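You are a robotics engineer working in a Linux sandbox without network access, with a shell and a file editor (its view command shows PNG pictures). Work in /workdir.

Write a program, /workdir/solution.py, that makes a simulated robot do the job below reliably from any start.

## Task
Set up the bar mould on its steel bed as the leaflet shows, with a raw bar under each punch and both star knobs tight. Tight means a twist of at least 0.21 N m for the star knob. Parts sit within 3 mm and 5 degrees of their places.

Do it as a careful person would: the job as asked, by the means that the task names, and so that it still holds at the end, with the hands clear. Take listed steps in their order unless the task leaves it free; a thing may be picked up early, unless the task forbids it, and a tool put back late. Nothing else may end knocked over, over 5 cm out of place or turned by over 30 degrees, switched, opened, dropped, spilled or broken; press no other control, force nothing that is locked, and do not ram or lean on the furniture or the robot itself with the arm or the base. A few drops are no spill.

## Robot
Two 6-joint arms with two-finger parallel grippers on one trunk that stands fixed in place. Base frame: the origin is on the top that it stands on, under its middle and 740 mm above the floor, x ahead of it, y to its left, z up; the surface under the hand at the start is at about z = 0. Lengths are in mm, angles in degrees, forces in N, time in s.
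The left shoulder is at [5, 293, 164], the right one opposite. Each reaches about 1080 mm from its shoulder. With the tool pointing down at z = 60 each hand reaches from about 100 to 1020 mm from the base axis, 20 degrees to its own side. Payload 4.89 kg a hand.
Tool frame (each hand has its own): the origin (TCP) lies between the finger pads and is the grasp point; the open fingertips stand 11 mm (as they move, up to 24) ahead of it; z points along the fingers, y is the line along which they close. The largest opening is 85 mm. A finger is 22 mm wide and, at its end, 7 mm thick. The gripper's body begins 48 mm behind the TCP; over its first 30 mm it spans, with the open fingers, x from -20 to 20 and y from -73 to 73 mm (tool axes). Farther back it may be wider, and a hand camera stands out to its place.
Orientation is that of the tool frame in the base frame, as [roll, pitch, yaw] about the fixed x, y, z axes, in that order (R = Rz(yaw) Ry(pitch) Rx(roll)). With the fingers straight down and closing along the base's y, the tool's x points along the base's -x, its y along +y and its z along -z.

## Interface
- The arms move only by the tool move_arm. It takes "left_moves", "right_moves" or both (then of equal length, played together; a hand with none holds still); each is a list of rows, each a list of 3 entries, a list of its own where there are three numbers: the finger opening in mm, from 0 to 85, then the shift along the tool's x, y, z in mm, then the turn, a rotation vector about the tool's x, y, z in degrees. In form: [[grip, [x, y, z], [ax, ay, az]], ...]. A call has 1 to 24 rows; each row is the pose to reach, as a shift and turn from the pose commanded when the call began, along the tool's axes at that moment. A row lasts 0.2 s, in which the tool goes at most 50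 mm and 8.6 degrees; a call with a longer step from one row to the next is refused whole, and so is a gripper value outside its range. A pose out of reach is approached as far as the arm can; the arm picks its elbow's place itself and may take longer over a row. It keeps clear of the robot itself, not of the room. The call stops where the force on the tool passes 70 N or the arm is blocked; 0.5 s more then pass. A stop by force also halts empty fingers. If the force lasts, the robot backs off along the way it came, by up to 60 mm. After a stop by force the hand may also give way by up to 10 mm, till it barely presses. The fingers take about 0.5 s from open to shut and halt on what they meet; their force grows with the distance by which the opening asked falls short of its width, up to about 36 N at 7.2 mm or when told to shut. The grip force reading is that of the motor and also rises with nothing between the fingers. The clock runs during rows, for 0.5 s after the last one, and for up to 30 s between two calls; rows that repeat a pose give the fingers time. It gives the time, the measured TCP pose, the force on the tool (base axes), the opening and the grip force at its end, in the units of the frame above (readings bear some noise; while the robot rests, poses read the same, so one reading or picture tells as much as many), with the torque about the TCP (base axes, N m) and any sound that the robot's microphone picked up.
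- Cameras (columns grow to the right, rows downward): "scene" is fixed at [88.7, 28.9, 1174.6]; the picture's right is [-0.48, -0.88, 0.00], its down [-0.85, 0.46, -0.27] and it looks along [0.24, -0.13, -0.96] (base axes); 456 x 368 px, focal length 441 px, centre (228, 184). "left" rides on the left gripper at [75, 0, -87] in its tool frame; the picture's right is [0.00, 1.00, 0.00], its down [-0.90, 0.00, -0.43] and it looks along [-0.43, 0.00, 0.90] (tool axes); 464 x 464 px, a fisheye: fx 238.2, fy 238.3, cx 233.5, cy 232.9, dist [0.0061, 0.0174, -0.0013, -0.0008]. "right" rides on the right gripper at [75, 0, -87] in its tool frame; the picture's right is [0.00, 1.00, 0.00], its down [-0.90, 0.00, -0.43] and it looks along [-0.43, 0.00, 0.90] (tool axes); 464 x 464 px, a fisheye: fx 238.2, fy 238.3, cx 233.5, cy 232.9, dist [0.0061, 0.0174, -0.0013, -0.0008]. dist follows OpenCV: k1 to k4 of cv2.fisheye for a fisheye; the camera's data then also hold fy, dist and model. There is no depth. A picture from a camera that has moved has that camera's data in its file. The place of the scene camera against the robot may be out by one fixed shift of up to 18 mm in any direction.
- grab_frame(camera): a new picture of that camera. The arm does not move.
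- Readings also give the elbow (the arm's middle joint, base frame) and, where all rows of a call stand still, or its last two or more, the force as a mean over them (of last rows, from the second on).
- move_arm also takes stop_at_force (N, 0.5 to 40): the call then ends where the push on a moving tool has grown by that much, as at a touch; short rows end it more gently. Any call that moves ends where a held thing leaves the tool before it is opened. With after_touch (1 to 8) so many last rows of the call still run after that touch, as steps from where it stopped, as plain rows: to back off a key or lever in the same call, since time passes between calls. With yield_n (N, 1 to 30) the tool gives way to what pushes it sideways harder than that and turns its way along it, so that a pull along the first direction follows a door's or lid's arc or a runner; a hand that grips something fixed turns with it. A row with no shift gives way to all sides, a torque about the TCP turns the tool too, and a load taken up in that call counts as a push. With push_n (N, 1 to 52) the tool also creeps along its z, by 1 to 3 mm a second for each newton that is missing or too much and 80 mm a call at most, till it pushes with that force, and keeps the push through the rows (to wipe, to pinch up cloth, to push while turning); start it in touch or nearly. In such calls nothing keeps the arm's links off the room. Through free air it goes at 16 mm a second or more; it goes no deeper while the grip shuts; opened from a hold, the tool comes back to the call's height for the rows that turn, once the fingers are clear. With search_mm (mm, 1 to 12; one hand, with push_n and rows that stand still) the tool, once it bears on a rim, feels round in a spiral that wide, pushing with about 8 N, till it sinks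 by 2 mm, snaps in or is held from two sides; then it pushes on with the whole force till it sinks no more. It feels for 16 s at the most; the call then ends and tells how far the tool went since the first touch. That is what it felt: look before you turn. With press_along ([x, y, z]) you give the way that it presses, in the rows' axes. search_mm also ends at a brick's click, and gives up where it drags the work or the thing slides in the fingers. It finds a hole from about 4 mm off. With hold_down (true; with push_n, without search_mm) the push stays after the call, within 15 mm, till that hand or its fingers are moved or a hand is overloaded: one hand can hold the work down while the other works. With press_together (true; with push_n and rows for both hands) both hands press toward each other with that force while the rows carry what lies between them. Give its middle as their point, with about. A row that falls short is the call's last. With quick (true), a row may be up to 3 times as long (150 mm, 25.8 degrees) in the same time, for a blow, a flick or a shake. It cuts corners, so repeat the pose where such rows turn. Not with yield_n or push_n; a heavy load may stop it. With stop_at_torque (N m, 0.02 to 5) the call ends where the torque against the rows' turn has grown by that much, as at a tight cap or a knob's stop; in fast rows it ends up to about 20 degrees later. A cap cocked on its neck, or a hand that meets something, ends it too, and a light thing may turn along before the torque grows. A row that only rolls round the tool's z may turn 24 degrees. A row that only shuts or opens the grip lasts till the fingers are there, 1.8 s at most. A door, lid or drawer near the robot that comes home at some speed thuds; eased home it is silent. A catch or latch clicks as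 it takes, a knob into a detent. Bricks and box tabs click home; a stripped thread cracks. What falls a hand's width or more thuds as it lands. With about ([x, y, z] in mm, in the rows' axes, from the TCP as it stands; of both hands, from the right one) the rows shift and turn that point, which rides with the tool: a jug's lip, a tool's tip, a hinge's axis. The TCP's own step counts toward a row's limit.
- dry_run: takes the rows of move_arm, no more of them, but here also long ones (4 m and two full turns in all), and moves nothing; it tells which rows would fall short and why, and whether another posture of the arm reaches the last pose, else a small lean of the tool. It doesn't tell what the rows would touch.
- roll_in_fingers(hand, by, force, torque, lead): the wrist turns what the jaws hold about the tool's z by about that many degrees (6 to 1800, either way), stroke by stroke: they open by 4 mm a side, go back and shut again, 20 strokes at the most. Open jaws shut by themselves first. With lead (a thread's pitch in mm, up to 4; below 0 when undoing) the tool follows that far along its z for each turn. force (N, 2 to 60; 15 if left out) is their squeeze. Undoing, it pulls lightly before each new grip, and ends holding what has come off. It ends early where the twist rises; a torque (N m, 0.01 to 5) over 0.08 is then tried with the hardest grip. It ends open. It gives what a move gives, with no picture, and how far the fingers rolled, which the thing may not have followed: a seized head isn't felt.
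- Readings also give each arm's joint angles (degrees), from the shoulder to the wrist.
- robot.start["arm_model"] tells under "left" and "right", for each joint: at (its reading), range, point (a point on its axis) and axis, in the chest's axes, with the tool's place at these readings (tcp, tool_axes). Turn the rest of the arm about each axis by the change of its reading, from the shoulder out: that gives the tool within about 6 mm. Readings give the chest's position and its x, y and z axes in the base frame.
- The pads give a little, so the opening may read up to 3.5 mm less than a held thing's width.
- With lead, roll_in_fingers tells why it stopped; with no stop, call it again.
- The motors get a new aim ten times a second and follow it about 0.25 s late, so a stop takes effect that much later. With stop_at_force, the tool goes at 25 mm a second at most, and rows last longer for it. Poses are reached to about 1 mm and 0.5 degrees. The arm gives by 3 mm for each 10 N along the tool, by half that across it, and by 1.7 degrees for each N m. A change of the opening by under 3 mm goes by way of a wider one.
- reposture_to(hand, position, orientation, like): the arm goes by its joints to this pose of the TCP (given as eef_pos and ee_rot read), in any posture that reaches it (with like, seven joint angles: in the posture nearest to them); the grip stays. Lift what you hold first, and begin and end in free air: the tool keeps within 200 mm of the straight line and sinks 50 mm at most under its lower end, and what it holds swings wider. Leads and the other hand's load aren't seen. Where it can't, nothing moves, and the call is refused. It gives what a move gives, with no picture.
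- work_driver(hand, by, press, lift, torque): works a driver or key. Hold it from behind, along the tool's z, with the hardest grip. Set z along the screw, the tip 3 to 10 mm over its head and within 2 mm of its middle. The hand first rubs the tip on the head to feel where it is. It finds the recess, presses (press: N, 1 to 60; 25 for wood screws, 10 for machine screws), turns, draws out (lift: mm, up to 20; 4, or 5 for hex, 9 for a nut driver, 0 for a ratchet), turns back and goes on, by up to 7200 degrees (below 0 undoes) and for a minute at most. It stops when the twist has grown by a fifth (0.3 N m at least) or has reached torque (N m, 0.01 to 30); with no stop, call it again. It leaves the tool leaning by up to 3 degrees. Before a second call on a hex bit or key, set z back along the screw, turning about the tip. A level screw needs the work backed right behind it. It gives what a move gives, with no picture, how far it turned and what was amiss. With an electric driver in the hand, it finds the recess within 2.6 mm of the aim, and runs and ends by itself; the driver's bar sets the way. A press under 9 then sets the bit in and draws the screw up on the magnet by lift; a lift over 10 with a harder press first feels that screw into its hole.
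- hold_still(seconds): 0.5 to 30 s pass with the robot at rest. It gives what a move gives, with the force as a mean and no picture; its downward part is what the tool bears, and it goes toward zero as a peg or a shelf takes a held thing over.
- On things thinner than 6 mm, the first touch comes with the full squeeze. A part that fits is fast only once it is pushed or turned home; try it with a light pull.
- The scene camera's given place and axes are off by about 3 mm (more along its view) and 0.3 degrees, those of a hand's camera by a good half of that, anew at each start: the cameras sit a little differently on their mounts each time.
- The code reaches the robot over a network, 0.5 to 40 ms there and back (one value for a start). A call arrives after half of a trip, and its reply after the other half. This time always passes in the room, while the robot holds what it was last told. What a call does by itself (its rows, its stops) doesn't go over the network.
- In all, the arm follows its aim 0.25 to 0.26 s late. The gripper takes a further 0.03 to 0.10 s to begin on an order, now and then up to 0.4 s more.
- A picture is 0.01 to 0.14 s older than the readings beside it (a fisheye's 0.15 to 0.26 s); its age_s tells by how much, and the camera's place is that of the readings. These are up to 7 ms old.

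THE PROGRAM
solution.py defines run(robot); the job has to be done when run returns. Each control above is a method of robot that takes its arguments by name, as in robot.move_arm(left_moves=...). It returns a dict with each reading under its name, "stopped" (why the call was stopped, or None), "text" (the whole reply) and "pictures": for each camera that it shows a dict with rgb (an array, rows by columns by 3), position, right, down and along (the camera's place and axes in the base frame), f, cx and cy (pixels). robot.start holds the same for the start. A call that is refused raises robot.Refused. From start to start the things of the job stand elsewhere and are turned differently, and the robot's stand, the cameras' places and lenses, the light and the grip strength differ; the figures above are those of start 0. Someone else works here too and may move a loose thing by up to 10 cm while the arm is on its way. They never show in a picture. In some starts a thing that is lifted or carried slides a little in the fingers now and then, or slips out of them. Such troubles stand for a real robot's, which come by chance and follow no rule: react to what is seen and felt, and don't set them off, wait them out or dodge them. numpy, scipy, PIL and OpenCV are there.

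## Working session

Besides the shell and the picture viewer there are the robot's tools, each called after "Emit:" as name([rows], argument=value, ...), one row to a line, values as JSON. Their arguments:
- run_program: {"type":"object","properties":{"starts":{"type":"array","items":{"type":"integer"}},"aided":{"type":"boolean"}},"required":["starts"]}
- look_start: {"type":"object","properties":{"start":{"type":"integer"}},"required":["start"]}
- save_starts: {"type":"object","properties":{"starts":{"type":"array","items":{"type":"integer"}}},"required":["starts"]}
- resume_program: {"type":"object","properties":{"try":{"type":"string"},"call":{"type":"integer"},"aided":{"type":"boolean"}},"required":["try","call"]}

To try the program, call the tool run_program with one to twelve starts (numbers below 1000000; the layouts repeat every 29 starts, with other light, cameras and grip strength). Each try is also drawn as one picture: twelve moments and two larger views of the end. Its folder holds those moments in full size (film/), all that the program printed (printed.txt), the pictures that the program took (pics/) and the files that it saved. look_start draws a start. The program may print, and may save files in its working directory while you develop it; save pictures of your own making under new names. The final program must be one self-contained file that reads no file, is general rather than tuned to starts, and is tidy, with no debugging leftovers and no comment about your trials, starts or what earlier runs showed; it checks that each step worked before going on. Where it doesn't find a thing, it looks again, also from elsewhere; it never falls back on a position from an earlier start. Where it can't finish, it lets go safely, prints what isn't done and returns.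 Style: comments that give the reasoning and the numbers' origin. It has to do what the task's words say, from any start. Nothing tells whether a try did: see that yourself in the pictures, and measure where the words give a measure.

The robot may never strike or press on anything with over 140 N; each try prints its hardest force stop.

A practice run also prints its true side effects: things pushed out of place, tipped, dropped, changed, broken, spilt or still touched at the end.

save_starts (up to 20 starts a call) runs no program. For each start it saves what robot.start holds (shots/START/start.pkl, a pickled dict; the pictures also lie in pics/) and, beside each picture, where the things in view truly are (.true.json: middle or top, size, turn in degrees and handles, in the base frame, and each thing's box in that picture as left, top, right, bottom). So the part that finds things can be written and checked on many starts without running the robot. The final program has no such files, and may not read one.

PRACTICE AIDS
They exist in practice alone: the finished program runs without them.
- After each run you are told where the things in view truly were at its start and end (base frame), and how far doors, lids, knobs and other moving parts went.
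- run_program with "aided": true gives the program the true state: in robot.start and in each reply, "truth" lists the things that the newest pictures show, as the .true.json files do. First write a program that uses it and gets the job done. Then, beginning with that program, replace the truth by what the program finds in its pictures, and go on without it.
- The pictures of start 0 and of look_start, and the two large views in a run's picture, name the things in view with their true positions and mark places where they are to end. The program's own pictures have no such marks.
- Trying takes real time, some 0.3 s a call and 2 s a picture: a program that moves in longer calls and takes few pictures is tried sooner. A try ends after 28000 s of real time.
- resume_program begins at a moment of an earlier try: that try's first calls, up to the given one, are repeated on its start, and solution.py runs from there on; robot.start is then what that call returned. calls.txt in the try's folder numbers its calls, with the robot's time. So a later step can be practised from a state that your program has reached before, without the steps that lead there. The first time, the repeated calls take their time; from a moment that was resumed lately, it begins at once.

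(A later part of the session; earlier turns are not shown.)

```bash
cd /workdir && ls && wc -l src/*.py && cat build.sh && cat dev.py && cat lg.sh
```

```text
__pycache__
base.py
build.sh
cal0.py
col.py
dev.py
drop.py
ed.py
ex.py
exp.py
fake.py
lay.py
lg.sh
mkdrop.py
nf.py
off.py
pics
prof.pkl
res.py
runs
shots
sol.py
solution.py
src
src_029
start0
sv.py
t1.py
t10.py
t11.py
t2.py
t3.py
t4.py
t5.py
t6.py
t6u.py
t7.py
t8.py
t9.py
v
vt.py
x1.py
  235 src/a_model.py
  523 src/b_vision.py
  364 src/c_motion.py
  640 src/d_job.py
 1762 total
#!/bin/bash
# ./build.sh [dev]  -> solution.py
cd /workdir; cat src/[a-e]_*.py > solution.py; cp solution.py sol.py
[ -n "$1" ] && cat "$@" >> solution.py
python3 -m py_compile solution.py


# ---- development hooks
import pickle, time
np.set_printoptions(precision=2, suppress=True, linewidth=250)
def log(*a):
    open('log.txt', 'a').write(' '.join(f'{x:.2f}' if isinstance(x, (float, np.floating)) else str(x) for x in a) + '\n')
_std = ('clock', 'left_', 'right_', 'chest', 'left joints', 'right joints')
def sound(hand):
    return (hand.readings['stopped'] or '')[:90]
_look = Hand.look
_n = [0]
def _l(self):
    v = _look(self)
    pickle.dump(dict(n=_n[0], h=self.name, pose=self.pose, width=self.width, spheres=v.spheres, mount=(v.camera.mount.origin, v.camera.mount.axes),
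                     sheet=self.room.sheet and self.room.sheet.origin, bed=self.room.bed and (*self.room.bed.origin, self.room.bed.yaw)), open('views.pkl', 'ab'))
    open('log.txt', 'a').write(f'<{_n[0]}>')
    v.n = _n[0]; _n[0] += 1
    return v
Hand.look = _l
def _cf(self, poses):
    halves = [half for pair in zip([self.aim, *poses], poses) for half in (np.mean(pair, axis=0), pair[1])]
    t = self.robot.dry_run(**self.rows(halves))["text"]
    if "would fall short" in t: log("   dry", self.name, self.aim, [p.round().tolist() for p in poses], t[:500])
    return "would fall short" not in t
Hand.can_follow = _cf
_note = Hand.note
def _nt(self, reply, aim=None):
    extra = [l for l in reply['text'].split('\n') if not l.startswith(_std + ('stops so far', 'stopped in row'))]
    if extra: log("   !!", reply['clock'], extra)
    return _note(self, reply, aim)
Hand.note = _nt
T0 = time.time()

_ep = end_places
def end_places(view, kind, frame):
    r = _ep(view, kind, frame)
    pickle.dump(dict(n=view.n, kind=kind.name, width=kind.width, frame=(frame.origin, frame.axes), r=r), open('ends.pkl', 'ab'))
    return r
_play = Hand.play
def _pl(self, poses, **o):
    t, z = self.readings["clock"], self.pose[2]
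    try:
        return _play(self, poses, **o)
    except Setback:
        log("   SLIP", round(z), '->', self.pose[:3].round(), round(self.readings["clock"] - t, 1), (self.readings["stopped"] or "")[:18])
        raise
Hand.play = _pl
#!/bin/bash
for R in /workdir/runs/$1*; do echo -n "${R##*/}: "
grep -E "SEAT|slide|SETB|MOVED|!!|SLIP|nudge|AGAIN|no way|pull|twist|put down|FOUND|HANDOVER" $R/log.txt | sed -E 's/<[0-9]+>//g; s/SEAT (end |brass |side |star )?([a-z]).*/|\2/; s/ +/ /g; s/ slide \[ ?-?0\.[0-6]? .*//; s/ slide \[ ?([-0-9.a-z]+).*/ \1/; s/SETBACK the/ !/; s/pull \[.* ([-0-9.]+) ?\]/p\1/; s/twist /t/; s/put down.*/putdown/; s/np.float64//g' | cut -c1-150 | tr -d '\n'; echo; grep -A30 Traceback $R/printed.txt | tail -4 | cut -c1-200; done
```

```bash
cd /workdir && cat src/a_model.py
```

```text
"""Set up the four-bar mould on its steel bed, in the order of the leaflet.

The leaflet's steps: two end blocks on the bed's pins, slots inward; three
dividers and two side walls in the slots; a raw bar in each channel; a punch on
each bar; the clamp bar over the studs; both star knobs screwed tight.

Everything is found with the hand cameras, whose mounts are first calibrated on
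the bed. Each part is looked at just before it is gripped, in the fingers just
before it is fitted, and in its seat afterwards. Units: mm, degrees, N, N m.
"""
from copy import copy
from dataclasses import dataclass, replace
from functools import cache, cached_property
from itertools import islice, product
from math import dist

import cv2
import numpy as np
from scipy.ndimage import gaussian_filter1d
from scipy.optimize import least_squares
from scipy.signal import find_peaks
from scipy.spatial import KDTree
from scipy.spatial.distance import cdist
from scipy.spatial.transform import Rotation

UP = np.array([0.0, 0.0, 1.0])


# ------------------------------------------------------------------ the kit

@dataclass(frozen=True)
class Kind:
    """A sort of thing. Its own x runs along its length, its z upward."""
    name: str
    length: float
    width: float
    height: float
    colour: str
    bite: float = 0.0    # how far the fingertips reach below its top
    count: int = 1


# Sizes are those of the kit. A bite leaves the fingertips 2 mm or more over
# whatever is beside the part: the table, the rack or the mould's plates.
BED = Kind("steel bed", 230, 180, 14, "dark")
RACK = Kind("rack", 190, 110, 20, "walnut")
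BLOCK = Kind("end block", 128, 24, 30, "blue", bite=20, count=2)
DIVIDER = Kind("brass divider", 180, 4, 30, "brass", bite=14, count=3)
WALL = Kind("side wall", 180, 8, 30, "steel", bite=14, count=2)
RAW = Kind("raw bar", 162, 17, 12, "paste", bite=7.5, count=4)
PUNCH = Kind("punch", 165, 18, 32, "wood", bite=11, count=4)
CLAMP = Kind("clamp bar", 186, 28, 14, "red", bite=11)
KNOB = Kind("star knob", 33, 33, 22, "dark", bite=14, count=2)
PLATES = (DIVIDER, WALL)
PARTS = (BLOCK, *PLATES, RAW, PUNCH, CLAMP, KNOB)
# The shape that a long part shows when it has fallen on its side.
FALLEN = {kind: replace(kind, width=kind.height, height=kind.width, bite=min(kind.width - 0.8, 11))
          for kind in PARTS if kind is not KNOB}
TOPPLED = FALLEN | {fallen: kind for kind, fallen in FALLEN.items()}

PIN_X, PIN_Y, PIN_TOP = 99.5, 34.0, 30.0    # the bed's pins, from its middle
STUD_Y, STUD_TOP, PITCH = 76.0, 82.0, 1.25  # its two M8 studs
HOLE_BACK = 4.0                             # a block's holes, behind its middle
SLOT_DEPTH = 8.0
DIVIDER_SLOTS = (0.0, -23.0, 23.0)          # channels are 19 wide
WALL_SLOTS = (-48.0, 48.0)
CHANNELS = (-11.5, 11.5, -34.5, 34.5)
RACK_FLOOR = 8.0                            # plates stand this high in the rack
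LOBE_AT, LOBE_RADIUS = 10.0, 7.0            # the five round lobes of a knob

# The leaflet is an A3 sheet that leans back on a stand.
SHEET_WIDTH, SHEET_LENGTH, SHEET_LEAN = 424.0, 305.0, 58.0
TABLE_WIDTH = 1200.0


def wrap(angle, period=360.0):
    return (angle + period / 2) % period - period / 2


def turn_z(angle):
    return Rotation.from_euler("z", angle, degrees=True).as_matrix()


def turn_by(vector):
    return Rotation.from_rotvec(vector, degrees=True).as_matrix()


def spread(low, high, step):
    """Even samples from low to high, both included, at most step apart."""
    return np.linspace(low, high, int(np.ceil(abs(high - low) / step)) + 1)


def lattice(xs, ys, zs):
    return np.array(list(product(xs, ys, zs)), float)


@cache
def top_face(kind):
    points = lattice(spread(-kind.length / 2, kind.length / 2, 6), spread(-kind.width / 2, kind.width / 2, 6), [0])
    if kind is KNOB:
        points *= np.minimum(1, (LOBE_AT + LOBE_RADIUS) / (np.linalg.norm(points, axis=1, keepdims=True) + 1e-6))
    return points


@dataclass(frozen=True, eq=False)
class Frame:
    """A place and three axes (columns), as seen from an outer frame."""
    origin: np.ndarray
    axes: np.ndarray

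    def outer(self, points):
        return np.asarray(points) @ self.axes.T + self.origin

    def inner(self, points):
        return (np.asarray(points) - self.origin) @ self.axes

    def __matmul__(self, other):
        return Frame(self.outer(other.origin), self.axes @ other.axes)

    def inverse(self):
        return Frame(-self.origin @ self.axes, self.axes.T)

    def nudged(self, change):
        """Shifted along and turned about its own axes by six numbers."""
        return self @ Frame(np.asarray(change[:3], float), turn_by(change[3:]))

    def raised(self, height):
        return Frame(self.origin + height * UP, self.axes)

    @property
    def yaw(self):
        return np.degrees(np.arctan2(self.axes[1, 0], self.axes[0, 0]))


def level(x, y, z, yaw=0.0):
    return Frame(np.array([x, y, z], float), turn_z(yaw))


def pose_frame(pose):
    """The frame of a pose: place, roll, pitch and yaw."""
    return Frame(np.array(pose[:3], float), Rotation.from_euler("xyz", pose[3:], degrees=True).as_matrix())


@dataclass(eq=False)
class Thing:
    """A thing in the room; its frame lies in the middle of its top face."""
    kind: Kind
    frame: Frame
    score: float = 1.0
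    astray: bool = False       # it has fallen onto something else
    ends: np.ndarray = None    # of a held part: how they showed when it was gripped


def alike(one, other):
    """Whether two sightings show a part lying the same way, within a survey's scatter."""
    turn = one.frame.axes.T @ other.frame.axes
    return (one.kind is other.kind and dist(one.frame.origin, other.frame.origin) < 5
            and turn[2, 2] > 0.99 and (one.kind is KNOB or abs(turn[0, 0]) > 0.997))


# ---------------------------------------------------------------- the robot

OPEN = 85.0
SIDE = {"left": 1, "right": -1}
# The arms' measures, from robot.start["arm_model"].
HUB = np.array([60.0, 420.0, 164.0])
UPPER_ARM, FOREARM, WRIST_ASIDE, WRIST_AHEAD, WRIST_TO_TCP = 425.0, 392.0, 134.0, 100.0, 242.0


def fingertip(opening):
    """How far the fingertips stand ahead of the TCP: 11 open, 24 nearly shut.

    Each finger swings on a link of 57.5 mm."""
    return np.sqrt(57.5 ** 2 - (opening / 2 - 5.5) ** 2) - 33.0


def as_spheres(*rods):
    """Rods (start, end, radius) as rows of spheres (x, y, z, radius)."""
    return np.vstack([np.linspace([*start, radius], [*end, radius], 2 + int(1.5 * dist(start, end) / radius))
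                      for start, end, radius in rods])


MAST = as_spheres(([0, 0, 15], [0, 0, 60], 52), ([45, 0, 100], [-90, 0, 100], 32), ([0, 0, 110], [-165, 0, 770], 22))


def sphere_gap(these, those):
    return (cdist(these[:, :3], those[:, :3]) - these[:, 3:] - those[:, 3]).min()


class Posture:
    """Where an arm's links are for a given tool frame, with its elbow up."""

    def __init__(self, side, tool):
        self.tool, self.hub, self.wrist = tool, HUB * [1, side, 1], tool.outer([0, 0, -WRIST_TO_TCP])
        x, y, _ = self.wrist - self.hub
        swing = np.arctan2(-side * y, x) - np.arcsin(min(WRIST_ASIDE / np.hypot(x, y), 1))
        ahead = np.array([np.cos(swing), -side * np.sin(swing), 0])
        self.aside = -np.array([np.sin(swing), side * np.cos(swing), 0])
        axis = side * np.cross(self.aside, tool.axes[:, 2])
        self.bend = self.wrist - WRIST_AHEAD * axis / np.linalg.norm(axis)
        self.cuff = self.bend - WRIST_ASIDE * self.aside
        way, span = self.cuff - self.hub, dist(self.cuff, self.hub)
        lean = np.arctan2(way @ ahead, way[2]) - np.arccos(
            min((UPPER_ARM ** 2 + span ** 2 - FOREARM ** 2) / (2 * UPPER_ARM * span), 1))
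        self.elbow = self.hub + UPPER_ARM * (np.sin(lean) * ahead + np.cos(lean) * UP)
        self.neutral = 180 - side * np.degrees(swing)    # the heading with the last joint in mid range
        self.twist = wrap(tool.yaw - self.neutral)
        # How far it is from being folded up, stretched out or at the wrist's stop.
        self.leeway = min(span - 125, UPPER_ARM + FOREARM - span, 3 * (172 - abs(self.twist)))

    @cached_property
    def upper(self):
        """Spheres round the arm's foot, shoulder and upper arm."""
        foot, shoulder, elbow = self.hub * [1, 1, 0], self.hub + 138 * self.aside, self.elbow + 138 * self.aside
        return as_spheres((foot, foot + 10 * UP, 76), (foot + 40 * UP, self.hub + 20 * UP, 62),
                          (self.hub, shoulder + 20 * self.aside, 66), (shoulder, elbow, 54))

    @cached_property
    def middle(self):
        """Spheres round the elbow and the forearm."""
        return as_spheres((self.elbow, self.elbow + 155 * self.aside, 60), (self.elbow, self.cuff, 40))

    @cached_property
    def lower(self):
        """Spheres round the wrist, the gripper and its camera."""
        cap, palm, camera, *knuckles = self.tool.outer(
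            [[0, 0, -260], [0, 0, -20], [75, 0, -100], [0, -45, -65], [0, 45, -65]])
        return as_spheres((self.cuff - 10 * self.aside, self.bend, 48), (self.bend, self.wrist, 52),
                          (cap, self.tool.outer([0, 0, -90]), 46), (palm, camera, 26), (*knuckles, 30))

    @cached_property
    def spheres(self):
        return np.vstack([self.upper, self.middle, self.lower])
```

```bash
cd /workdir && cat src/c_motion.py
```

```text
# ------------------------------------------------------------ the workplace

MARGIN = 15.0     # kept free round an arm and its load on their way
LOOSE_TOP = 40.0  # no loose part stands higher


def gripper_boxes(opening):
    """The hand as boxes in the tool frame: (x from, to, |y| from, to, z from, to)."""
    gap, tip = opening / 2, fingertip(opening)
    return np.array([
        (-11, 11, -99, gap + 7, tip - 6, tip),               # fingertips
        (-11, 11, -99, gap + 13, tip - 40, tip - 6),         # fingers
        (-14, 14, -99, gap + 36, tip - 58, tip - 40),        # knuckles
        (-20, 20, -99, gap + 16, tip - 58, tip - 38),        # inner links
        (-20, 20, -99, min(gap + 55, 75), -100, tip - 58),   # outer links
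        (-42, 42, -99, 42, -200, -70),                       # body
        (40, 100, -99, 20, -130, -72)])                      # camera


def part_box(kind):
    return np.array([(-kind.length / 2, kind.length / 2, -99, kind.width / 2, -kind.height, 0)])


def box_gap(points, boxes):
    """The least distance (up to 30) of any point from any box; below 0 inside one."""
    points = np.column_stack([points[:, 0], abs(points[:, 1]), points[:, 2]])
    low, high = boxes[:, ::2], boxes[:, 1::2]
    points = points[((points > low.min(axis=0) - 30) & (points < high.max(axis=0) + 30)).all(axis=1)]
    beyond = np.maximum(low - points[:, None], points[:, None] - high)
    return (np.linalg.norm(np.maximum(beyond, 0), axis=2) + np.minimum(beyond.max(axis=2), 0)).min(initial=30)


@dataclass(eq=False)
class Seat:
    """A part's place in the mould: its frame, seen from the bed's."""
    kind: Kind
    frame: Frame
    travel: float        # how far it sinks after it meets pins, slots or studs
    drop: float = 0.0    # the last of that way, where the fingers can't follow
    filled: bool = False
    checked: bool = False


def mould_seats():
    """The seats in the leaflet's order. Plates go in from the middle outward,
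    so that the fingers have a neighbour on one side only."""
    plate, bar = WALL.height, RAW.height
    punch = bar + PUNCH.height
    clamp = punch + CLAMP.height
    pin, stud = PIN_TOP - BED.height, STUD_TOP - BED.height
    return ([Seat(BLOCK, level(s * (PIN_X - HOLE_BACK), 0, BLOCK.height, s * 90), pin) for s in (1, -1)]
            + [Seat(DIVIDER, level(0, y, plate), plate) for y in DIVIDER_SLOTS]
            + [Seat(WALL, level(0, y, plate), plate) for y in WALL_SLOTS]
            + [Seat(RAW, level(0, y, bar), plate, plate - bar + RAW.bite + 1) for y in CHANNELS]
            + [Seat(PUNCH, level(0, y, punch), plate - bar, PUNCH.bite + 1.5) for y in CHANNELS]
            + [Seat(CLAMP, level(0, 0, clamp, 90), stud - punch)]
            + [Seat(KNOB, level(0, s * STUD_Y, clamp + KNOB.height), stud - clamp) for s in (1, -1)])


STUD_POINTS = np.vstack([
    lattice((-4, 4), (-STUD_Y - 4, 4 - STUD_Y, STUD_Y - 4, STUD_Y + 4), spread(0, STUD_TOP - BED.height, 5)),
    lattice((-PIN_X, PIN_X), (-PIN_Y - 3, 3 - PIN_Y, PIN_Y - 3, PIN_Y + 3), [PIN_TOP - BED.height])])
MAST_POINTS = np.vstack([lattice(spread(0, 66, 11), (-25, -8, 8, 25), (90, 113)),    # its bracket and its foot
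                         *(lattice([50], [0], spread(0, 90, 15)) @ turn_z(angle) for angle in range(0, 360, 15))])
SHEET_POINTS = lattice(spread(-SHEET_WIDTH / 2 - 6, SHEET_WIDTH / 2 + 6, 12), spread(0, SHEET_LENGTH + 6, 12), [4])


class Room:
    """What is known of the table and the things on it."""

    def __init__(self):
        self.sheet = self.bed = None
        self.corner = np.array([490, 500])    # until it is seen: what surely is bare of walls and leaflet
        self.things = []     # the rack and the parts that are not fitted yet
        self.seats = mould_seats()

    @property
    def area(self):
        """The table's top: x from, to, y from, to."""
        far, left = self.corner
        return -60, far, (left - TABLE_WIDTH if self.sheet else -left), left

    def on_table(self, points):
        x, y = points[..., 0], points[..., 1]
        near, far, right, left = self.area
        inside = (x > near) & (x < far - 15) & (y > right + 15) & (y < left - 15)
        if self.sheet is None:
            return inside
        across, up, _ = np.moveaxis(self.sheet.inner(points * [1, 1, 0]), -1, 0)
        return inside & ((up < -4) | (abs(across) > SHEET_WIDTH / 2 + 8))

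    def empty_seats(self, kind):
        return [seat for seat in self.seats if seat.kind is kind and not seat.filled]

    def loose(self, kind):
        return [thing for thing in self.things if thing.kind.name == kind.name]

    def fitted(self, *kinds):
        return [Thing(seat.kind, self.bed @ seat.frame) for seat in self.seats if seat.filled and seat.kind in kinds]

    def rests(self, kind, frame):
        """A part's frame at each height that it can rest at there, the table's first."""
        floors = [0.0]
        for base in [Thing(BED, self.bed), *(thing for thing in self.things if thing.kind is RACK)]:
            if (abs(base.frame.inner(frame.origin)[:2]) < (base.kind.length / 2 + 2, base.kind.width / 2 + 2)).all():
                floors.append(RACK_FLOOR if base.kind is RACK and kind in PLATES else base.kind.height)
        return [level(*frame.origin[:2], floor + kind.height, frame.yaw) for floor in floors]

    def obstacles(self, but=None):
        """Points on everything that a hand coming from above could meet."""
        things = [thing for thing in self.things if thing is not but] + [Thing(BED, self.bed)] + self.fitted(*PARTS)
        return np.vstack([*(thing.frame.outer(top_face(thing.kind)) for thing in things),
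                          self.bed.outer(STUD_POINTS), self.sheet.outer(SHEET_POINTS), MAST_POINTS])

    def arm_gap(self, posture):
        """How far an arm stays from the walls behind and left of the table, the
        leaflet, the mast and its own foot. The robot guards the last two itself,
        so their allowances only foretell what dry_run will accept."""
        if posture.leeway < 0:
            return posture.leeway
        spheres = np.vstack([posture.middle, posture.lower])
        walls = (self.corner - spheres[:, :2] - spheres[:, 3:]).min()
        links = spheres[spheres[:, 3] > 35]    # the gripper has its own, finer model
        leaflet = (cdist(links[:, :3], self.sheet.outer(SHEET_POINTS[::2])) - links[:, 3:]).min()
        return min(posture.leeway, walls, leaflet + 5, sphere_gap(links, MAST) + 25,
                   sphere_gap(posture.lower, posture.upper) - 15)


# ------------------------------------------------------------------- moving

class Setback(Exception):
    """A step did not work; it may be tried again after a fresh look."""


FINGERS_DOWN = Frame(np.zeros(3), np.diag([1.0, -1.0, -1.0]))


def downward(x, y, z, heading, pitch=0.0, roll=0.0):
    """A pose (place, roll, pitch, yaw) with the fingers down. The heading is
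    that of the tool's x, the side on which its camera stands."""
    return np.array([x, y, z, 180.0 + roll, pitch, heading])


def at_least(pose, z):
    return np.r_[pose[:2], max(z, pose[2]), pose[3:]]


def shifted(pose, shift):
    return np.r_[pose[:3] + shift, pose[3:]]


def leg_length(start, end):
    """A way's length; a degree counts as the 2 mm that it swings a held bar's end."""
    return max(dist(start[:3], end[:3]), 2 * np.abs(end[3:] - start[3:]).max())


class Hand:
    """One arm. Rows count from the commanded pose, which is kept in aim."""

    def __init__(self, name, robot, readings, room):
        self.name, self.side, self.other = name, SIDE[name], None
        self.robot, self.readings, self.room = robot, readings, room
        self.aim = downward(0, 0, 0, 180)
        self.aim, self.aim_samples, self.grip = self.pose, 1, OPEN
        self.load = None    # the Thing in the fingers, its frame seen from the tool
        self.camera = Camera(robot.grab_frame(camera=name)["pictures"][name], self.tool)
        # It waits high on its own side; or over the middle, which swings its
        # shoulder back, so that the other hand can work at this arm's foot.
        self.parks = [downward(430, 300 * self.side, 520, 180), downward(150, 10 * self.side, 650, 180)]

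    def reading(self, key):
        return np.array(self.readings[f"{self.name}_{key}"], float)

    @property
    def pose(self):
        angles = self.aim[3:] + wrap(self.reading("ee_rot") - self.aim[3:])
        return np.r_[self.reading("eef_pos"), angles]

    @property
    def tool(self):
        return pose_frame(self.pose)

    @property
    def width(self):
        return min(float(self.reading("width")), OPEN)

    @property
    def posture(self):
        return Posture(self.side, self.tool)

    @property
    def holds(self):
        """Whether the opening is that of the load; the pads give up to 3.5 mm."""
        width = self.load.kind.width
        return max(width - 3.5, width / 2) < self.width < width + 2.5

    def pose_of(self, tool):
        """A tool frame as a pose, with the heading that the wrist can reach."""
        roll, pitch, _ = Rotation.from_matrix(tool.axes).as_euler("xyz", degrees=True)
        posture = Posture(self.side, tool)
        return np.r_[tool.origin, roll % 360, pitch, posture.neutral + posture.twist]

    def look(self):
        rgb = self.robot.grab_frame(camera=self.name)["pictures"][self.name]["rgb"]
        robot = np.vstack([MAST, self.posture.upper, self.other.posture.spheres])
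        return View(rgb, self.camera, self.tool, self.width, robot, self.room, self.load)

    # ---- rows

    def rows(self, poses):
        start, rows, turn = pose_frame(self.aim).inverse(), [], np.zeros(3)
        for pose in poses:
            step = start @ pose_frame(pose)
            short = Rotation.from_matrix(step.axes).as_rotvec(degrees=True)
            long = short * (1 - 360 / max(np.linalg.norm(short), 1e-6))    # past half a turn
            turn = min(short, long, key=lambda way: np.linalg.norm(way - turn))
            rows.append([float(self.grip), step.origin.tolist(), turn.tolist()])
        return {self.name + "_moves": rows}

    def can_follow(self, poses):
        halves = [half for pair in zip([self.aim, *poses], poses) for half in (np.mean(pair, axis=0), pair[1])]
        return "would fall short" not in self.robot.dry_run(**self.rows(halves))["text"]

    def note(self, reply, aim=None):
        """Take in a reply. Without an aim the call chose its own end."""
        self.readings.update(reply)
        if aim is not None:
            self.aim = np.array(aim, float)
        if aim is None or reply["stopped"] or np.abs(self.pose - self.aim).max() > 12:
            self.aim, self.aim_samples = self.pose, 0
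        return reply

    def play(self, poses, **options):
        """One call of move_arm; gives the reason if it was stopped."""
        reply = self.robot.move_arm(**self.rows(poses), **options)
        self.note(reply, None if "push_n" in options else poses[-1])
        if self.load and not self.holds:
            raise Setback(f"the {self.load.kind.name} slipped out of the fingers")
        return reply["stopped"]

    def go(self, *waypoints, pace=30.0):
        """Through free air, easing in and out; pace is the mean step of a row."""
        for goal in waypoints:
            legs, missed = 2, False
            while legs > 1:
                way = goal - self.aim
                count = int(max(np.linalg.norm(way[:3]) / pace, np.abs(way[3:]).sum() / 5.5)) + 1
                legs = -(-count // 22)
                shares = np.linspace(0, 1, -(-count // legs) + 1)[1:]
                poses = [self.aim + way / legs * s * s * (3 - 2 * s) for s in shares]
                stop = self.play(poses + poses[-1:])
                miss = self.pose - poses[-1]
                if stop and not self.load and "left the tool" in stop:
                    legs = 2    # late news of a loss that is known: go on
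                elif stop or np.abs(miss).max() > 4:
                    self.aim, self.aim_samples = self.pose, 1
                    if stop or missed or np.linalg.norm(self.reading("force")) > 10:
                        raise Setback(f"the {self.name} arm was held up ({stop or 'short of its goal'})")
                    legs, missed = 2, True    # the arm had given way to a push, which shifted its aim
                else:    # the arm ends about 0.4 mm off at random: the mean of many ends is its aim
                    self.aim_samples += 1
                    self.aim = self.aim + miss / min(self.aim_samples, 10)

    def line_up(self, goal):
        """Go to a pose and take out a sideways miss; the arm ignores less than 0.5 mm."""
        self.go(goal, pace=8)
        for _ in range(3):
            miss = self.pose - goal
            if np.hypot(*miss[:2]) < 0.6 and abs(miss[5]) < 0.3:
                break
            self.go(self.aim - 0.8 * miss * [1, 1, 0, 0, 0, 1])

    def feel(self, shift, force, step=3.0):
        """Creep by a shift; tells whether a touch of that force stopped it."""
        count = int(min(np.linalg.norm(shift) / step + 1, 24))
        return bool(self.play(np.linspace(self.aim, shifted(self.aim, shift), count + 1)[1:], stop_at_force=force))

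    def screw(self, angle, torque, step, press=0.0):
        """One stroke clockwise about the tool's z, following the thread, at step
        degrees a row; gives how far it got before the twist rose to that torque."""
        start = self.aim
        rows = [[self.grip, [0, 0, press + PITCH * max(turn, 0) / 360], [0, 0, turn]] for turn in spread(0, angle, step)[1:].tolist()]
        self.aim = start - [0, 0, 0, 0, 0, angle / 2]    # the reading's heading is taken within half a turn of this
        self.note(self.robot.move_arm(**{self.name + "_moves": rows}, stop_at_torque=torque))
        if not self.readings["stopped"]:
            self.aim = start - [0, 0, rows[-1][1][2], 0, 0, angle]
        log("  screw", angle, start[5] - self.aim[5], self.pose - start, self.reading("force"), self.reading("moment"), self.width)
        return start[5] - self.aim[5]

    def rise(self, height):
        self.go(shifted(self.aim, height * UP), pace=15)

        if opening != self.grip:
            self.grip = opening
            self.play([self.aim] * 3)

    def let_go(self):
        """Open just enough, for there are neighbours close by."""
        opening, self.load = self.load.kind.width + 6, None
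        self.set_grip(opening)

    # ---- finding a way

    def gap(self, pose, obstacles, other):
        """The room left round the arm, its hand and its load in a pose."""
        tool = pose_frame(pose)
        posture = Posture(self.side, tool)
        gap = min(self.room.arm_gap(posture), sphere_gap(posture.spheres, other.spheres),
                  box_gap(tool.inner(obstacles), gripper_boxes(self.width)))
        if self.load:
            held, box = tool @ self.load.frame, part_box(self.load.kind)
            spine = as_spheres((*held.outer(lattice(box[0, :2], [0], [box[0, 4] / 2])), 15))
            gap = min(gap, box_gap(held.inner(obstacles), box),
                      sphere_gap(spine, np.vstack([posture.upper, other.spheres])) + 10)
        return gap

    def route(self, goal, then=(), margin=MARGIN):
        """The shortest of some simple ways to a pose that keeps clear of everything."""
        start, obstacles, other = self.aim, self.room.obstacles(), self.other.posture
        at_start, at_goal = (self.gap(pose, obstacles, other) for pose in (start, goal))
        if at_goal < 1:
            return None
        needed, top = min(margin, at_start - 2, 0.8 * at_goal), max(start[2], goal[2])
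        ways = [[goal]] + [[at_least(start, z), at_least(goal, z), goal] for z in (top, top + 25, top + 60)]
        for x, y, z in product((220, 330, 440), range(-400, 401, 100), (115, 160, 340)):
            for headings in ([(start[5] + goal[5]) / 2], [start[5], goal[5]]):
                stops = [downward(x, y, z, heading) for heading in headings]
                ways += [[*stops, goal], [at_least(start, z), *stops, at_least(goal, z), goal]]
        ways = [[b for a, b in zip([start, *way], way) if leg_length(a, b) > 0.1] or [goal] for way in ways]
        refusals = 0
        for way in sorted(ways, key=lambda way: sum(map(leg_length, [start, *way], way)) + 100 * len(way)):
            poses = np.vstack([np.linspace(a, b, int(leg_length(a, b) / 12) + 2) for a, b in zip([start, *way], way)])
            scattered = (pose for first in (4, 0, 2, 6, 1, 3, 5, 7) for pose in poses[first::8])    # fails sooner
            if all(self.gap(pose, obstacles, other) > needed for pose in scattered):
                if self.can_follow([*way, *then]):
                    return way
                refusals += 1
                if refusals == 3 or (then and self.can_follow(way)):
                    break
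        return None

    def travel(self, goal):
        if leg_length(self.aim, goal) > 3:
            way = self.route(goal) or self.route(goal, margin=MARGIN / 3)
            if way is None:
                log("   no way", self.aim, goal, [self.gap(p, self.room.obstacles(), self.other.posture) for p in (self.aim, goal)])
                raise Setback(f"there is no free way for the {self.name} arm")
            self.go(*way)

    def make_room(self, *poses):
        """Park the other arm clear of this one in those poses; tells whether it could."""
        other = self.other
        for park in other.parks:
            parked = Posture(other.side, pose_frame(park)).spheres
            if all(sphere_gap(Posture(self.side, pose_frame(pose)).spheres, parked) > MARGIN for pose in poses):
                if leg_length(other.aim, park) > 10:
                    if other.route(park) is None:
                        self.travel(self.parks[0])
                    other.travel(park)
                return True
        return False
```

```bash
cd /workdir && sed -n 1,330p src/d_job.py
```

```text
# ----------------------------------------------------------- choosing grips

HOVER = 75.0    # from here the hand's camera has a whole part in view


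@dataclass
class Grip:
    """One way to take hold of a thing."""
    hand: Hand
    thing: Thing
    hold: Frame    # the tool, seen from the part
    opening: float
    cost: float

    def pose(self, above=0.0):
        return self.hand.pose_of(self.thing.frame @ self.hold.raised(above))


def seatings(hand, hold, seat, obstacles):
    """The tool frames, seen from the bed, that bring a part so held into its seat,
    each after its cost. All parts but the blocks fit more than one way round."""
    kind, bed = seat.kind, hand.room.bed
    if kind is KNOB and hold.axes[2, 2] > -0.995:
        return    # it has to turn about the tool's z
    for spin in {KNOB: range(0, 360, 30), BLOCK: [0]}.get(kind, (0, 180)):
        tool = seat.frame @ level(0, 0, 0, spin) @ hold
        lowest = (bed @ tool).raised(seat.drop)
        gap = box_gap(lowest.inner(obstacles), gripper_boxes(kind.width + 6))
        posture = Posture(hand.side, lowest)
        if gap > 0.1 and all(hand.room.arm_gap(p) > MARGIN for p in (posture, Posture(hand.side, lowest.raised(60)))):
            if kind is not KNOB or 125 < posture.twist < 163:    # a whole stroke must fit in the wrist's range
                yield 4 / max(gap, 1) + abs(posture.twist) / 200, tool


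def grips(hands, thing, seat, tilts, depths=(1.0,)):
    """The ways to grip a thing with room for the fingers and the arm."""
    kind, room = thing.kind, hands[0].room
    obstacles = room.obstacles(but=thing)
    # Off the middle a part may pivot, but its near end must show well to the camera;
    # a fallen one is taken near an end, which leaves the middle to the other hand.
    best_offset = -15 if kind is seat.kind else -60
    offsets = [d for d in range(-75, 76, 15) if abs(d) < kind.length / 2 - 3]
    for heading, offset, tilt, depth in product(range(0, 360, 36 if kind is KNOB else 180), offsets, tilts, depths):
        tips = [offset, 0, 11 * np.sin(np.radians(abs(tilt))) - depth * kind.bite]
        hold = level(0, 0, 0, heading).nudged([*tips, 0, tilt, 0]) @ FINGERS_DOWN.raised(fingertip(kind.width))
        tool, hover = thing.frame @ hold, thing.frame @ hold.raised(HOVER)
        gap, play = max((min(box_gap(tool.inner(obstacles), gripper_boxes(kind.width + 2 * play)), play), play)
                        for play in (9 if thing.astray else 6, 4, 3, 2, 1.5))
        opening = kind.width + 2 * play
        above = min(box_gap((thing.frame @ hold.raised(z)).inner(obstacles), gripper_boxes(opening))
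                    for z in (HOVER / 2, HOVER))
        lowest = tool.outer(lattice((-11, 11), (-opening / 2 - 7, opening / 2 + 7), [fingertip(opening)]))[:, 2].min()
        if min(gap, lowest) < 0.3 or above < 3:
            continue
        for hand in hands:
            if min(room.arm_gap(Posture(hand.side, frame)) for frame in (tool, hover)) < MARGIN:
                continue
            pose = hand.pose_of(tool)
            cost = (abs(offset - best_offset) / 15 + abs(tilt) / 8 + 10 * (1 - depth) + 8 / gap + 20 / above
                    + max(0, -hand.side * pose[1]) / 60)
            if kind is seat.kind:    # a hold that doesn't suit the seat means putting the part down again
                cost += min((effort + abs(hand.pose_of(room.bed @ put)[5] - pose[5]) / 120
                             for effort, put in seatings(hand, hold, seat, obstacles)), default=40)
            yield Grip(hand, thing, hold, opening, cost)


def by_cost(candidates):
    return sorted(candidates, key=lambda grip: grip.cost)


# ------------------------------------------------------------------ the job

TIGHT = 0.27      # the task's 0.21 N m, and twice the scatter of a reading
FIRM = 0.38       # aimed at for a reserve; a weak grip slips over the lobes before that
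PATIENCE = 8      # setbacks in a row after which the job is given up
STROKE = 288.0    # four lobes of a knob, so that each new grip sits like the last


class Job:
    def __init__(self, robot):
        self.robot, self.room, readings = robot, Room(), dict(robot.start)
        self.hands = [Hand(name, robot, readings, self.room) for name in SIDE]
        self.hands[0].other, self.hands[1].other = self.hands[::-1]
        self.tried = []    # the grips that were begun for the seat in hand
        self.calibrated = self.tight = False

    # ---- finding things

    def sweep(self, hand, shift=0.0):
        """Views of the hand's half of the table, all from above the leaflet's top.
        The arm's links stay within the width of its foot, and so off any wall."""
        views = []
        for x, y, z, pitch in ((570, 290, 310, 0), (480, 80, 310, 0), (290, 120, 270, -30), (370, 300, 300, -20)):
            hand.go(downward(x - shift, (y - shift) * hand.side, z, 180, pitch))
            views.append(hand.look())
        hand.go(hand.parks[0])
        return views

    def peer(self, hand):
        """Views into the table's corners: beside the leaflet, the arm's foot and the mast."""
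        views = []
        for x, y, z, turn in ((620, 380, 200, 0), (420, 460, 200, 0), (260, 460, 200, 0), (160, 200, 200, 0),
                              (330, 200, 200, 90), (330, 0, 200, -90)):
            if way := hand.route(downward(x, y * hand.side, z, 180 + turn * hand.side)):
                hand.go(*way)
                views.append(hand.look())
        hand.travel(hand.parks[0])
        return views

    def over_bed(self, hand, heading):
        """The pose from which a hand has the whole bed in view."""
        return hand.pose_of(level(*self.room.bed.origin, heading) @ level(-40, 0, 145) @ FINGERS_DOWN)

    def circle_bed(self, hand):
        """Views of the bed from its four sides."""
        views, poses = [], [self.over_bed(hand, self.room.bed.yaw + yaw) for yaw in range(0, 360, 90)]
        hand.make_room(*poses)
        for pose in sorted(poses, key=lambda pose: -hand.side * pose[5]):
            if way := hand.route(pose):
                hand.go(*way)
                views.append(hand.look())
        return views

    def first_survey(self, shift):
        """Find the walls, the leaflet and the bed, and calibrate the cameras; gives the views."""
        room = self.room
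        for hand in sorted(self.hands, key=lambda hand: -hand.side * hand.aim[1]):
            hand.go(hand.parks[0])
        views = [view for hand in self.hands for view in self.sweep(hand, shift)]
        room.corner, room.sheet = find_corner(views), find_leaflet(views)
        beds = search(views, BED, BED.height, room.area, cell=3)
        room.bed = beds[0].frame if beds and room.sheet else None
        if room.bed is None:
            raise Setback("the bed or the leaflet was not seen")
        close = [view for hand in self.hands[::-1] for view in self.circle_bed(hand)]
        room.bed = calibrate(views + close, room.bed)
        log("bed", room.bed.origin, room.bed.yaw, np.array([agreement([view], BED, room.bed) for view in close]), "sheet", room.sheet.origin, room.sheet.yaw, room.corner)
        # A bed that was moved meanwhile fits with two of its four sides at best.
        self.calibrated = len(close) > 3 and agreement(close, BED, room.bed) > 0.65
        if not self.calibrated:
            raise Setback("the views of the bed don't agree")
        return views

    def survey(self, setbacks):
        """Take stock from above; after more than one setback, from other places too."""
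        if self.room.bed:
            self.free_hands()
            self.park()
        shift = 15.0 * (setbacks % 3)
        if self.calibrated:
            views = [view for hand in self.hands for view in self.sweep(hand, shift)]
            if setbacks > 1:
                views += [view for hand in self.hands for view in self.peer(hand)]
        else:
            views = self.first_survey(shift)
        self.take_stock(views)

    def take_stock(self, views):
        """List the loose parts. One that has moved may lie anyhow, and gets a closer look."""
        room, before = self.room, self.room.things
        room.things = search(views, RACK, RACK.height, room.area, least=0.3)[:1]
        for kind in PARTS:
            if wanted := len(room.empty_seats(kind)):
                found = [thing for thing in find_parts(views, kind, room)
                         if (abs(room.bed.inner(thing.frame.origin)[:2]) > (BED.length / 2, BED.width / 2)).any()]
                log("stock", kind.name, [(*t.frame.origin.astype(int).tolist(), round(t.frame.yaw), round(float(t.score), 2)) for t in found])
                found.sort(key=lambda thing: 0.15 * len(self.tries_at(thing)) - thing.score)
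                room.things += found[:wanted]
        for kind in PARTS:
            self.find_strays(views, kind, [thing for thing in room.loose(kind)
                                           if any(alike(thing, old) for old in before or room.things)
                                           and not self.tries_at(thing)])

    def find_strays(self, views, kind, unmoved):
        """Look for a kind's other loose parts in what the known ones leave free of the views."""
        room, found = self.room, []
        for _ in range(len(room.empty_seats(kind)) - len(unmoved)):
            known = unmoved + found + room.fitted(kind)
            masked = [view.without(known) for view in views]
            if kind is KNOB or (hint := find_stray(masked, kind, room)) is None:
                break
            close = [view.without(known) for view in self.look_round(hint.frame)]
            thing = locate(nearest(masked + close, hint.frame, 6), kind, hint.frame)
            if thing.score < 0.3:
                break
            thing.astray = not alike(thing, Thing(thing.kind, room.rests(thing.kind, thing.frame)[-1]))
            log("  FOUND", thing.kind.width, thing.frame.origin.round(), thing.astray)
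            for seat in room.empty_seats(kind):    # it may have fallen into place
                if alike(thing, Thing(kind, room.bed @ seat.frame)):
                    seat.filled = True
                    break
            else:
                found.append(thing)
        if found:
            room.things = [thing for thing in room.things if thing.kind.name != kind.name] + unmoved + found

    def look_round(self, frame):
        """Close views of a place from four sides."""
        hand, views = max(self.hands, key=lambda hand: hand.side * frame.origin[1]), []
        for x, y in ((50, 70), (-50, 70), (-50, -70), (50, -70)):
            eye = level(*frame.origin[:2], 150, frame.yaw).outer([x, y, 0])
            poses = (hand.pose_of(level(*eye, heading) @ level(-75, 0, 0) @ FINGERS_DOWN) for heading in (180, 90, 270, 0))
            if way := next(filter(None, map(hand.route, poses)), None):
                hand.go(*way)
                views.append(hand.look())
        hand.travel(hand.parks[0])
        return views

    def tries_at(self, thing):
        return [grip for grip in self.tried if dist(grip.thing.frame.origin, thing.frame.origin) < 25]

    def sight(self, hand, thing, kind):
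        """Measure afresh, from where the hand is, how and where a part lies."""
        view = hand.look()
        if thing.astray and coverage(view, thing.kind, thing.frame) > 0.5:
            return    # one view can only confirm what several have shown
        seen = max((measure(view, shape, frame) for shape in shapes(kind) for frame in self.room.rests(shape, thing.frame)),
                   key=lambda seen: seen.score + 0.1 * (seen.kind is thing.kind))
        if seen.score < 0.6:
            raise Setback(f"the {kind.name} is not where it was seen")
        thing.kind, thing.frame = seen.kind, seen.frame

    def watch_bed(self, hand, heading):
        """Look down on the bed, which is loose and may have moved; gives the view."""
        room = self.room
        for _ in range(3):
            pose = self.over_bed(hand, heading)
            pose = self.over_bed(hand, heading - 25 * np.fix(Posture(hand.side, pose_frame(pose)).twist / 160))
            hand.make_room(pose, hand.aim)
            hand.travel(pose)
            view = hand.look()
            frame, good = fit([view], BED, room.bed, (2, 2, 0.01, 0.01, 0.01, 2), (6, 3, 2))
            log("  bed", room.bed.inner(frame.origin), frame.yaw - room.bed.yaw, good)
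            if np.nanmean([*good[1::2], 0.5]) > 0.55 and np.nanmax([*good[::2], 0]) > 0.4:
                x, y, _ = room.bed.inner(frame.origin)
                change = np.array([x, y, 0, wrap(frame.yaw - room.bed.yaw)])
                slight = (abs(change) < (1, 1, 1, 0.5)).all()    # as likely to be noise as to be real
                room.bed = room.bed @ level(*change * (0.5 if slight else 1))
                return view
            self.find_bed(hand)
        raise Setback("the bed was not seen")

    def find_bed(self, hand):
        """Find the bed again after it was moved."""
        log("  BED MOVED")
        hand.go(at_least(hand.aim, 150))
        hand.make_room(downward(380, 0, 280, 180))
        hand.travel(downward(380, 0, 280, 180))
        beds = search([hand.look()], BED, BED.height, self.room.area, least=0.3, cell=3)
        if not beds:
            raise Setback("the bed was not seen")
        x, y, z = beds[0].frame.origin
        self.room.bed = level(x, y, z, self.room.bed.yaw + wrap(beds[0].frame.yaw - self.room.bed.yaw, 180))
        self.room.bed, _ = fit(self.circle_bed(hand), BED, self.room.bed)

    # ---- taking and giving

    def approach(self, things, seat, near=None):
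        """Bring a hand over one of the things, ready for the best grip that it can reach.

        Gives the grip, and whether it is so like the one called near that the hand stayed."""
        def change(grip):
            return 3 * (grip.hand is not near.hand) + leg_length(grip.pose(HOVER), near.hand.aim) / 100 if near else 0

        def repetition(grip):    # what has failed is better tried another way
            return sum(1 + 5 * (leg_length(old.pose(), grip.pose()) < 40) for old in self.tries_at(grip.thing))

        candidates = []
        for tilts, depths, limit in (([0], [1], 15), ((-15, 15, -30, 30), [1], 30), ((0, -20, 20, -40), (0.7, 0.4), np.inf)):
            candidates += [replace(grip, cost=grip.cost + change(grip) + repetition(grip))
                           for thing in things for grip in grips(self.hands, thing, seat, tilts, depths)]
            for grip in by_cost(grip for grip in candidates if grip.cost < limit)[:25]:
                hand, hover = grip.hand, grip.pose(HOVER)
                grip.cost = np.inf
                if hand.make_room(hover, grip.pose()):
                    hand.set_grip(grip.opening)
                    if way := hand.route(hover, then=[grip.pose()]):
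                        if near and change(grip) < 0.6:
                            return grip, True
                        hand.go(*way)
                        return grip, False
        raise Setback(f"no {seat.kind.name} was found within reach")

    def take(self, seat):
        """Pick up a part for this seat; gives the hand that holds it."""
        things = self.room.loose(seat.kind)
        strays = [thing for thing in things if thing.astray]    # these are in the way of others
        grip, _ = self.approach(strays or things, seat)
        try:
            for _ in range(4):    # the close look can show that another grip is needed
                self.sight(grip.hand, grip.thing, seat.kind)
                grip, ready = self.approach([grip.thing], seat, near=grip)
                if ready:
                    self.close_on(grip)
                    self.room.things.remove(grip.thing)
                    grip.hand.go(shifted(grip.hand.aim, HOVER * UP), pace=12)
                    return grip.hand
            raise Setback(f"no steady grip was found on the {seat.kind.name}")
        finally:
            self.tried.append(grip)

    def close_on(self, grip):
        hand, thing, kind = grip.hand, grip.thing, grip.thing.kind
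        log("  grip", hand.name, grip.hold.origin, grip.pose(), grip.opening, hand.readings["clock"])
        clear = kind.bite + 4 + max(LOOSE_TOP - thing.frame.origin[2], 0)
        hand.line_up(grip.pose(clear))
        lowest = grip.pose(-2 if kind.height < 10 else 0)    # a flat plate is gripped right on its ground
        if hand.feel(lowest[:3] - grip.pose(clear)[:3], 7, step=5) and hand.pose[2] > grip.pose()[2] + 2.5 + 2 * thing.astray:
            raise Setback(f"the fingers met something beside the {kind.name}")
        if kind is KNOB:    # it is going to turn about the TCP
            hand.line_up(grip.pose())
        hand.set_grip(kind.width - 4.5 if kind.name == RAW.name else 0.0)    # paste gets half the squeeze
        log("  closed", hand.width, hand.reading("grip_force"), hand.pose - grip.pose())
        # The pads centre the part and turn it their way; along them it stays where it lay.
        place = thing.frame.inner(hand.tool.origin)
        place -= grip.hold.axes[:, 1] * (grip.hold.axes[:, 1] @ place)
        # One that keeps being missed is taken as it comes, to be gripped again in the open.
        astray, fallen = thing.astray or len(self.tries_at(thing)) > 1, kind not in PARTS
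        if thing.astray or fallen:    # off the ground it squares up between the pads, one way or the other
            hand.rise(12)
        if (thing.astray or fallen or kind is RAW) and abs(hand.width + 1 - kind.height) < abs(hand.width + 1 - kind.width):
            kind, place, astray = TOPPLED[kind], place - (kind.width - kind.height) * UP, kind is not RAW
        load = hand.load = Thing(kind, Frame(place, grip.hold.axes).inverse(), astray=astray)
        load.ends = self.ends_in_hand(hand, hand.look())
        log("  held", load.ends, hand.width)
        if not hand.holds or (abs(load.ends[0]) > 4 and not astray):
            hand.load = None
            raise Setback(f"the fingers missed the {kind.name}")

    def ends_in_hand(self, hand, view):
```

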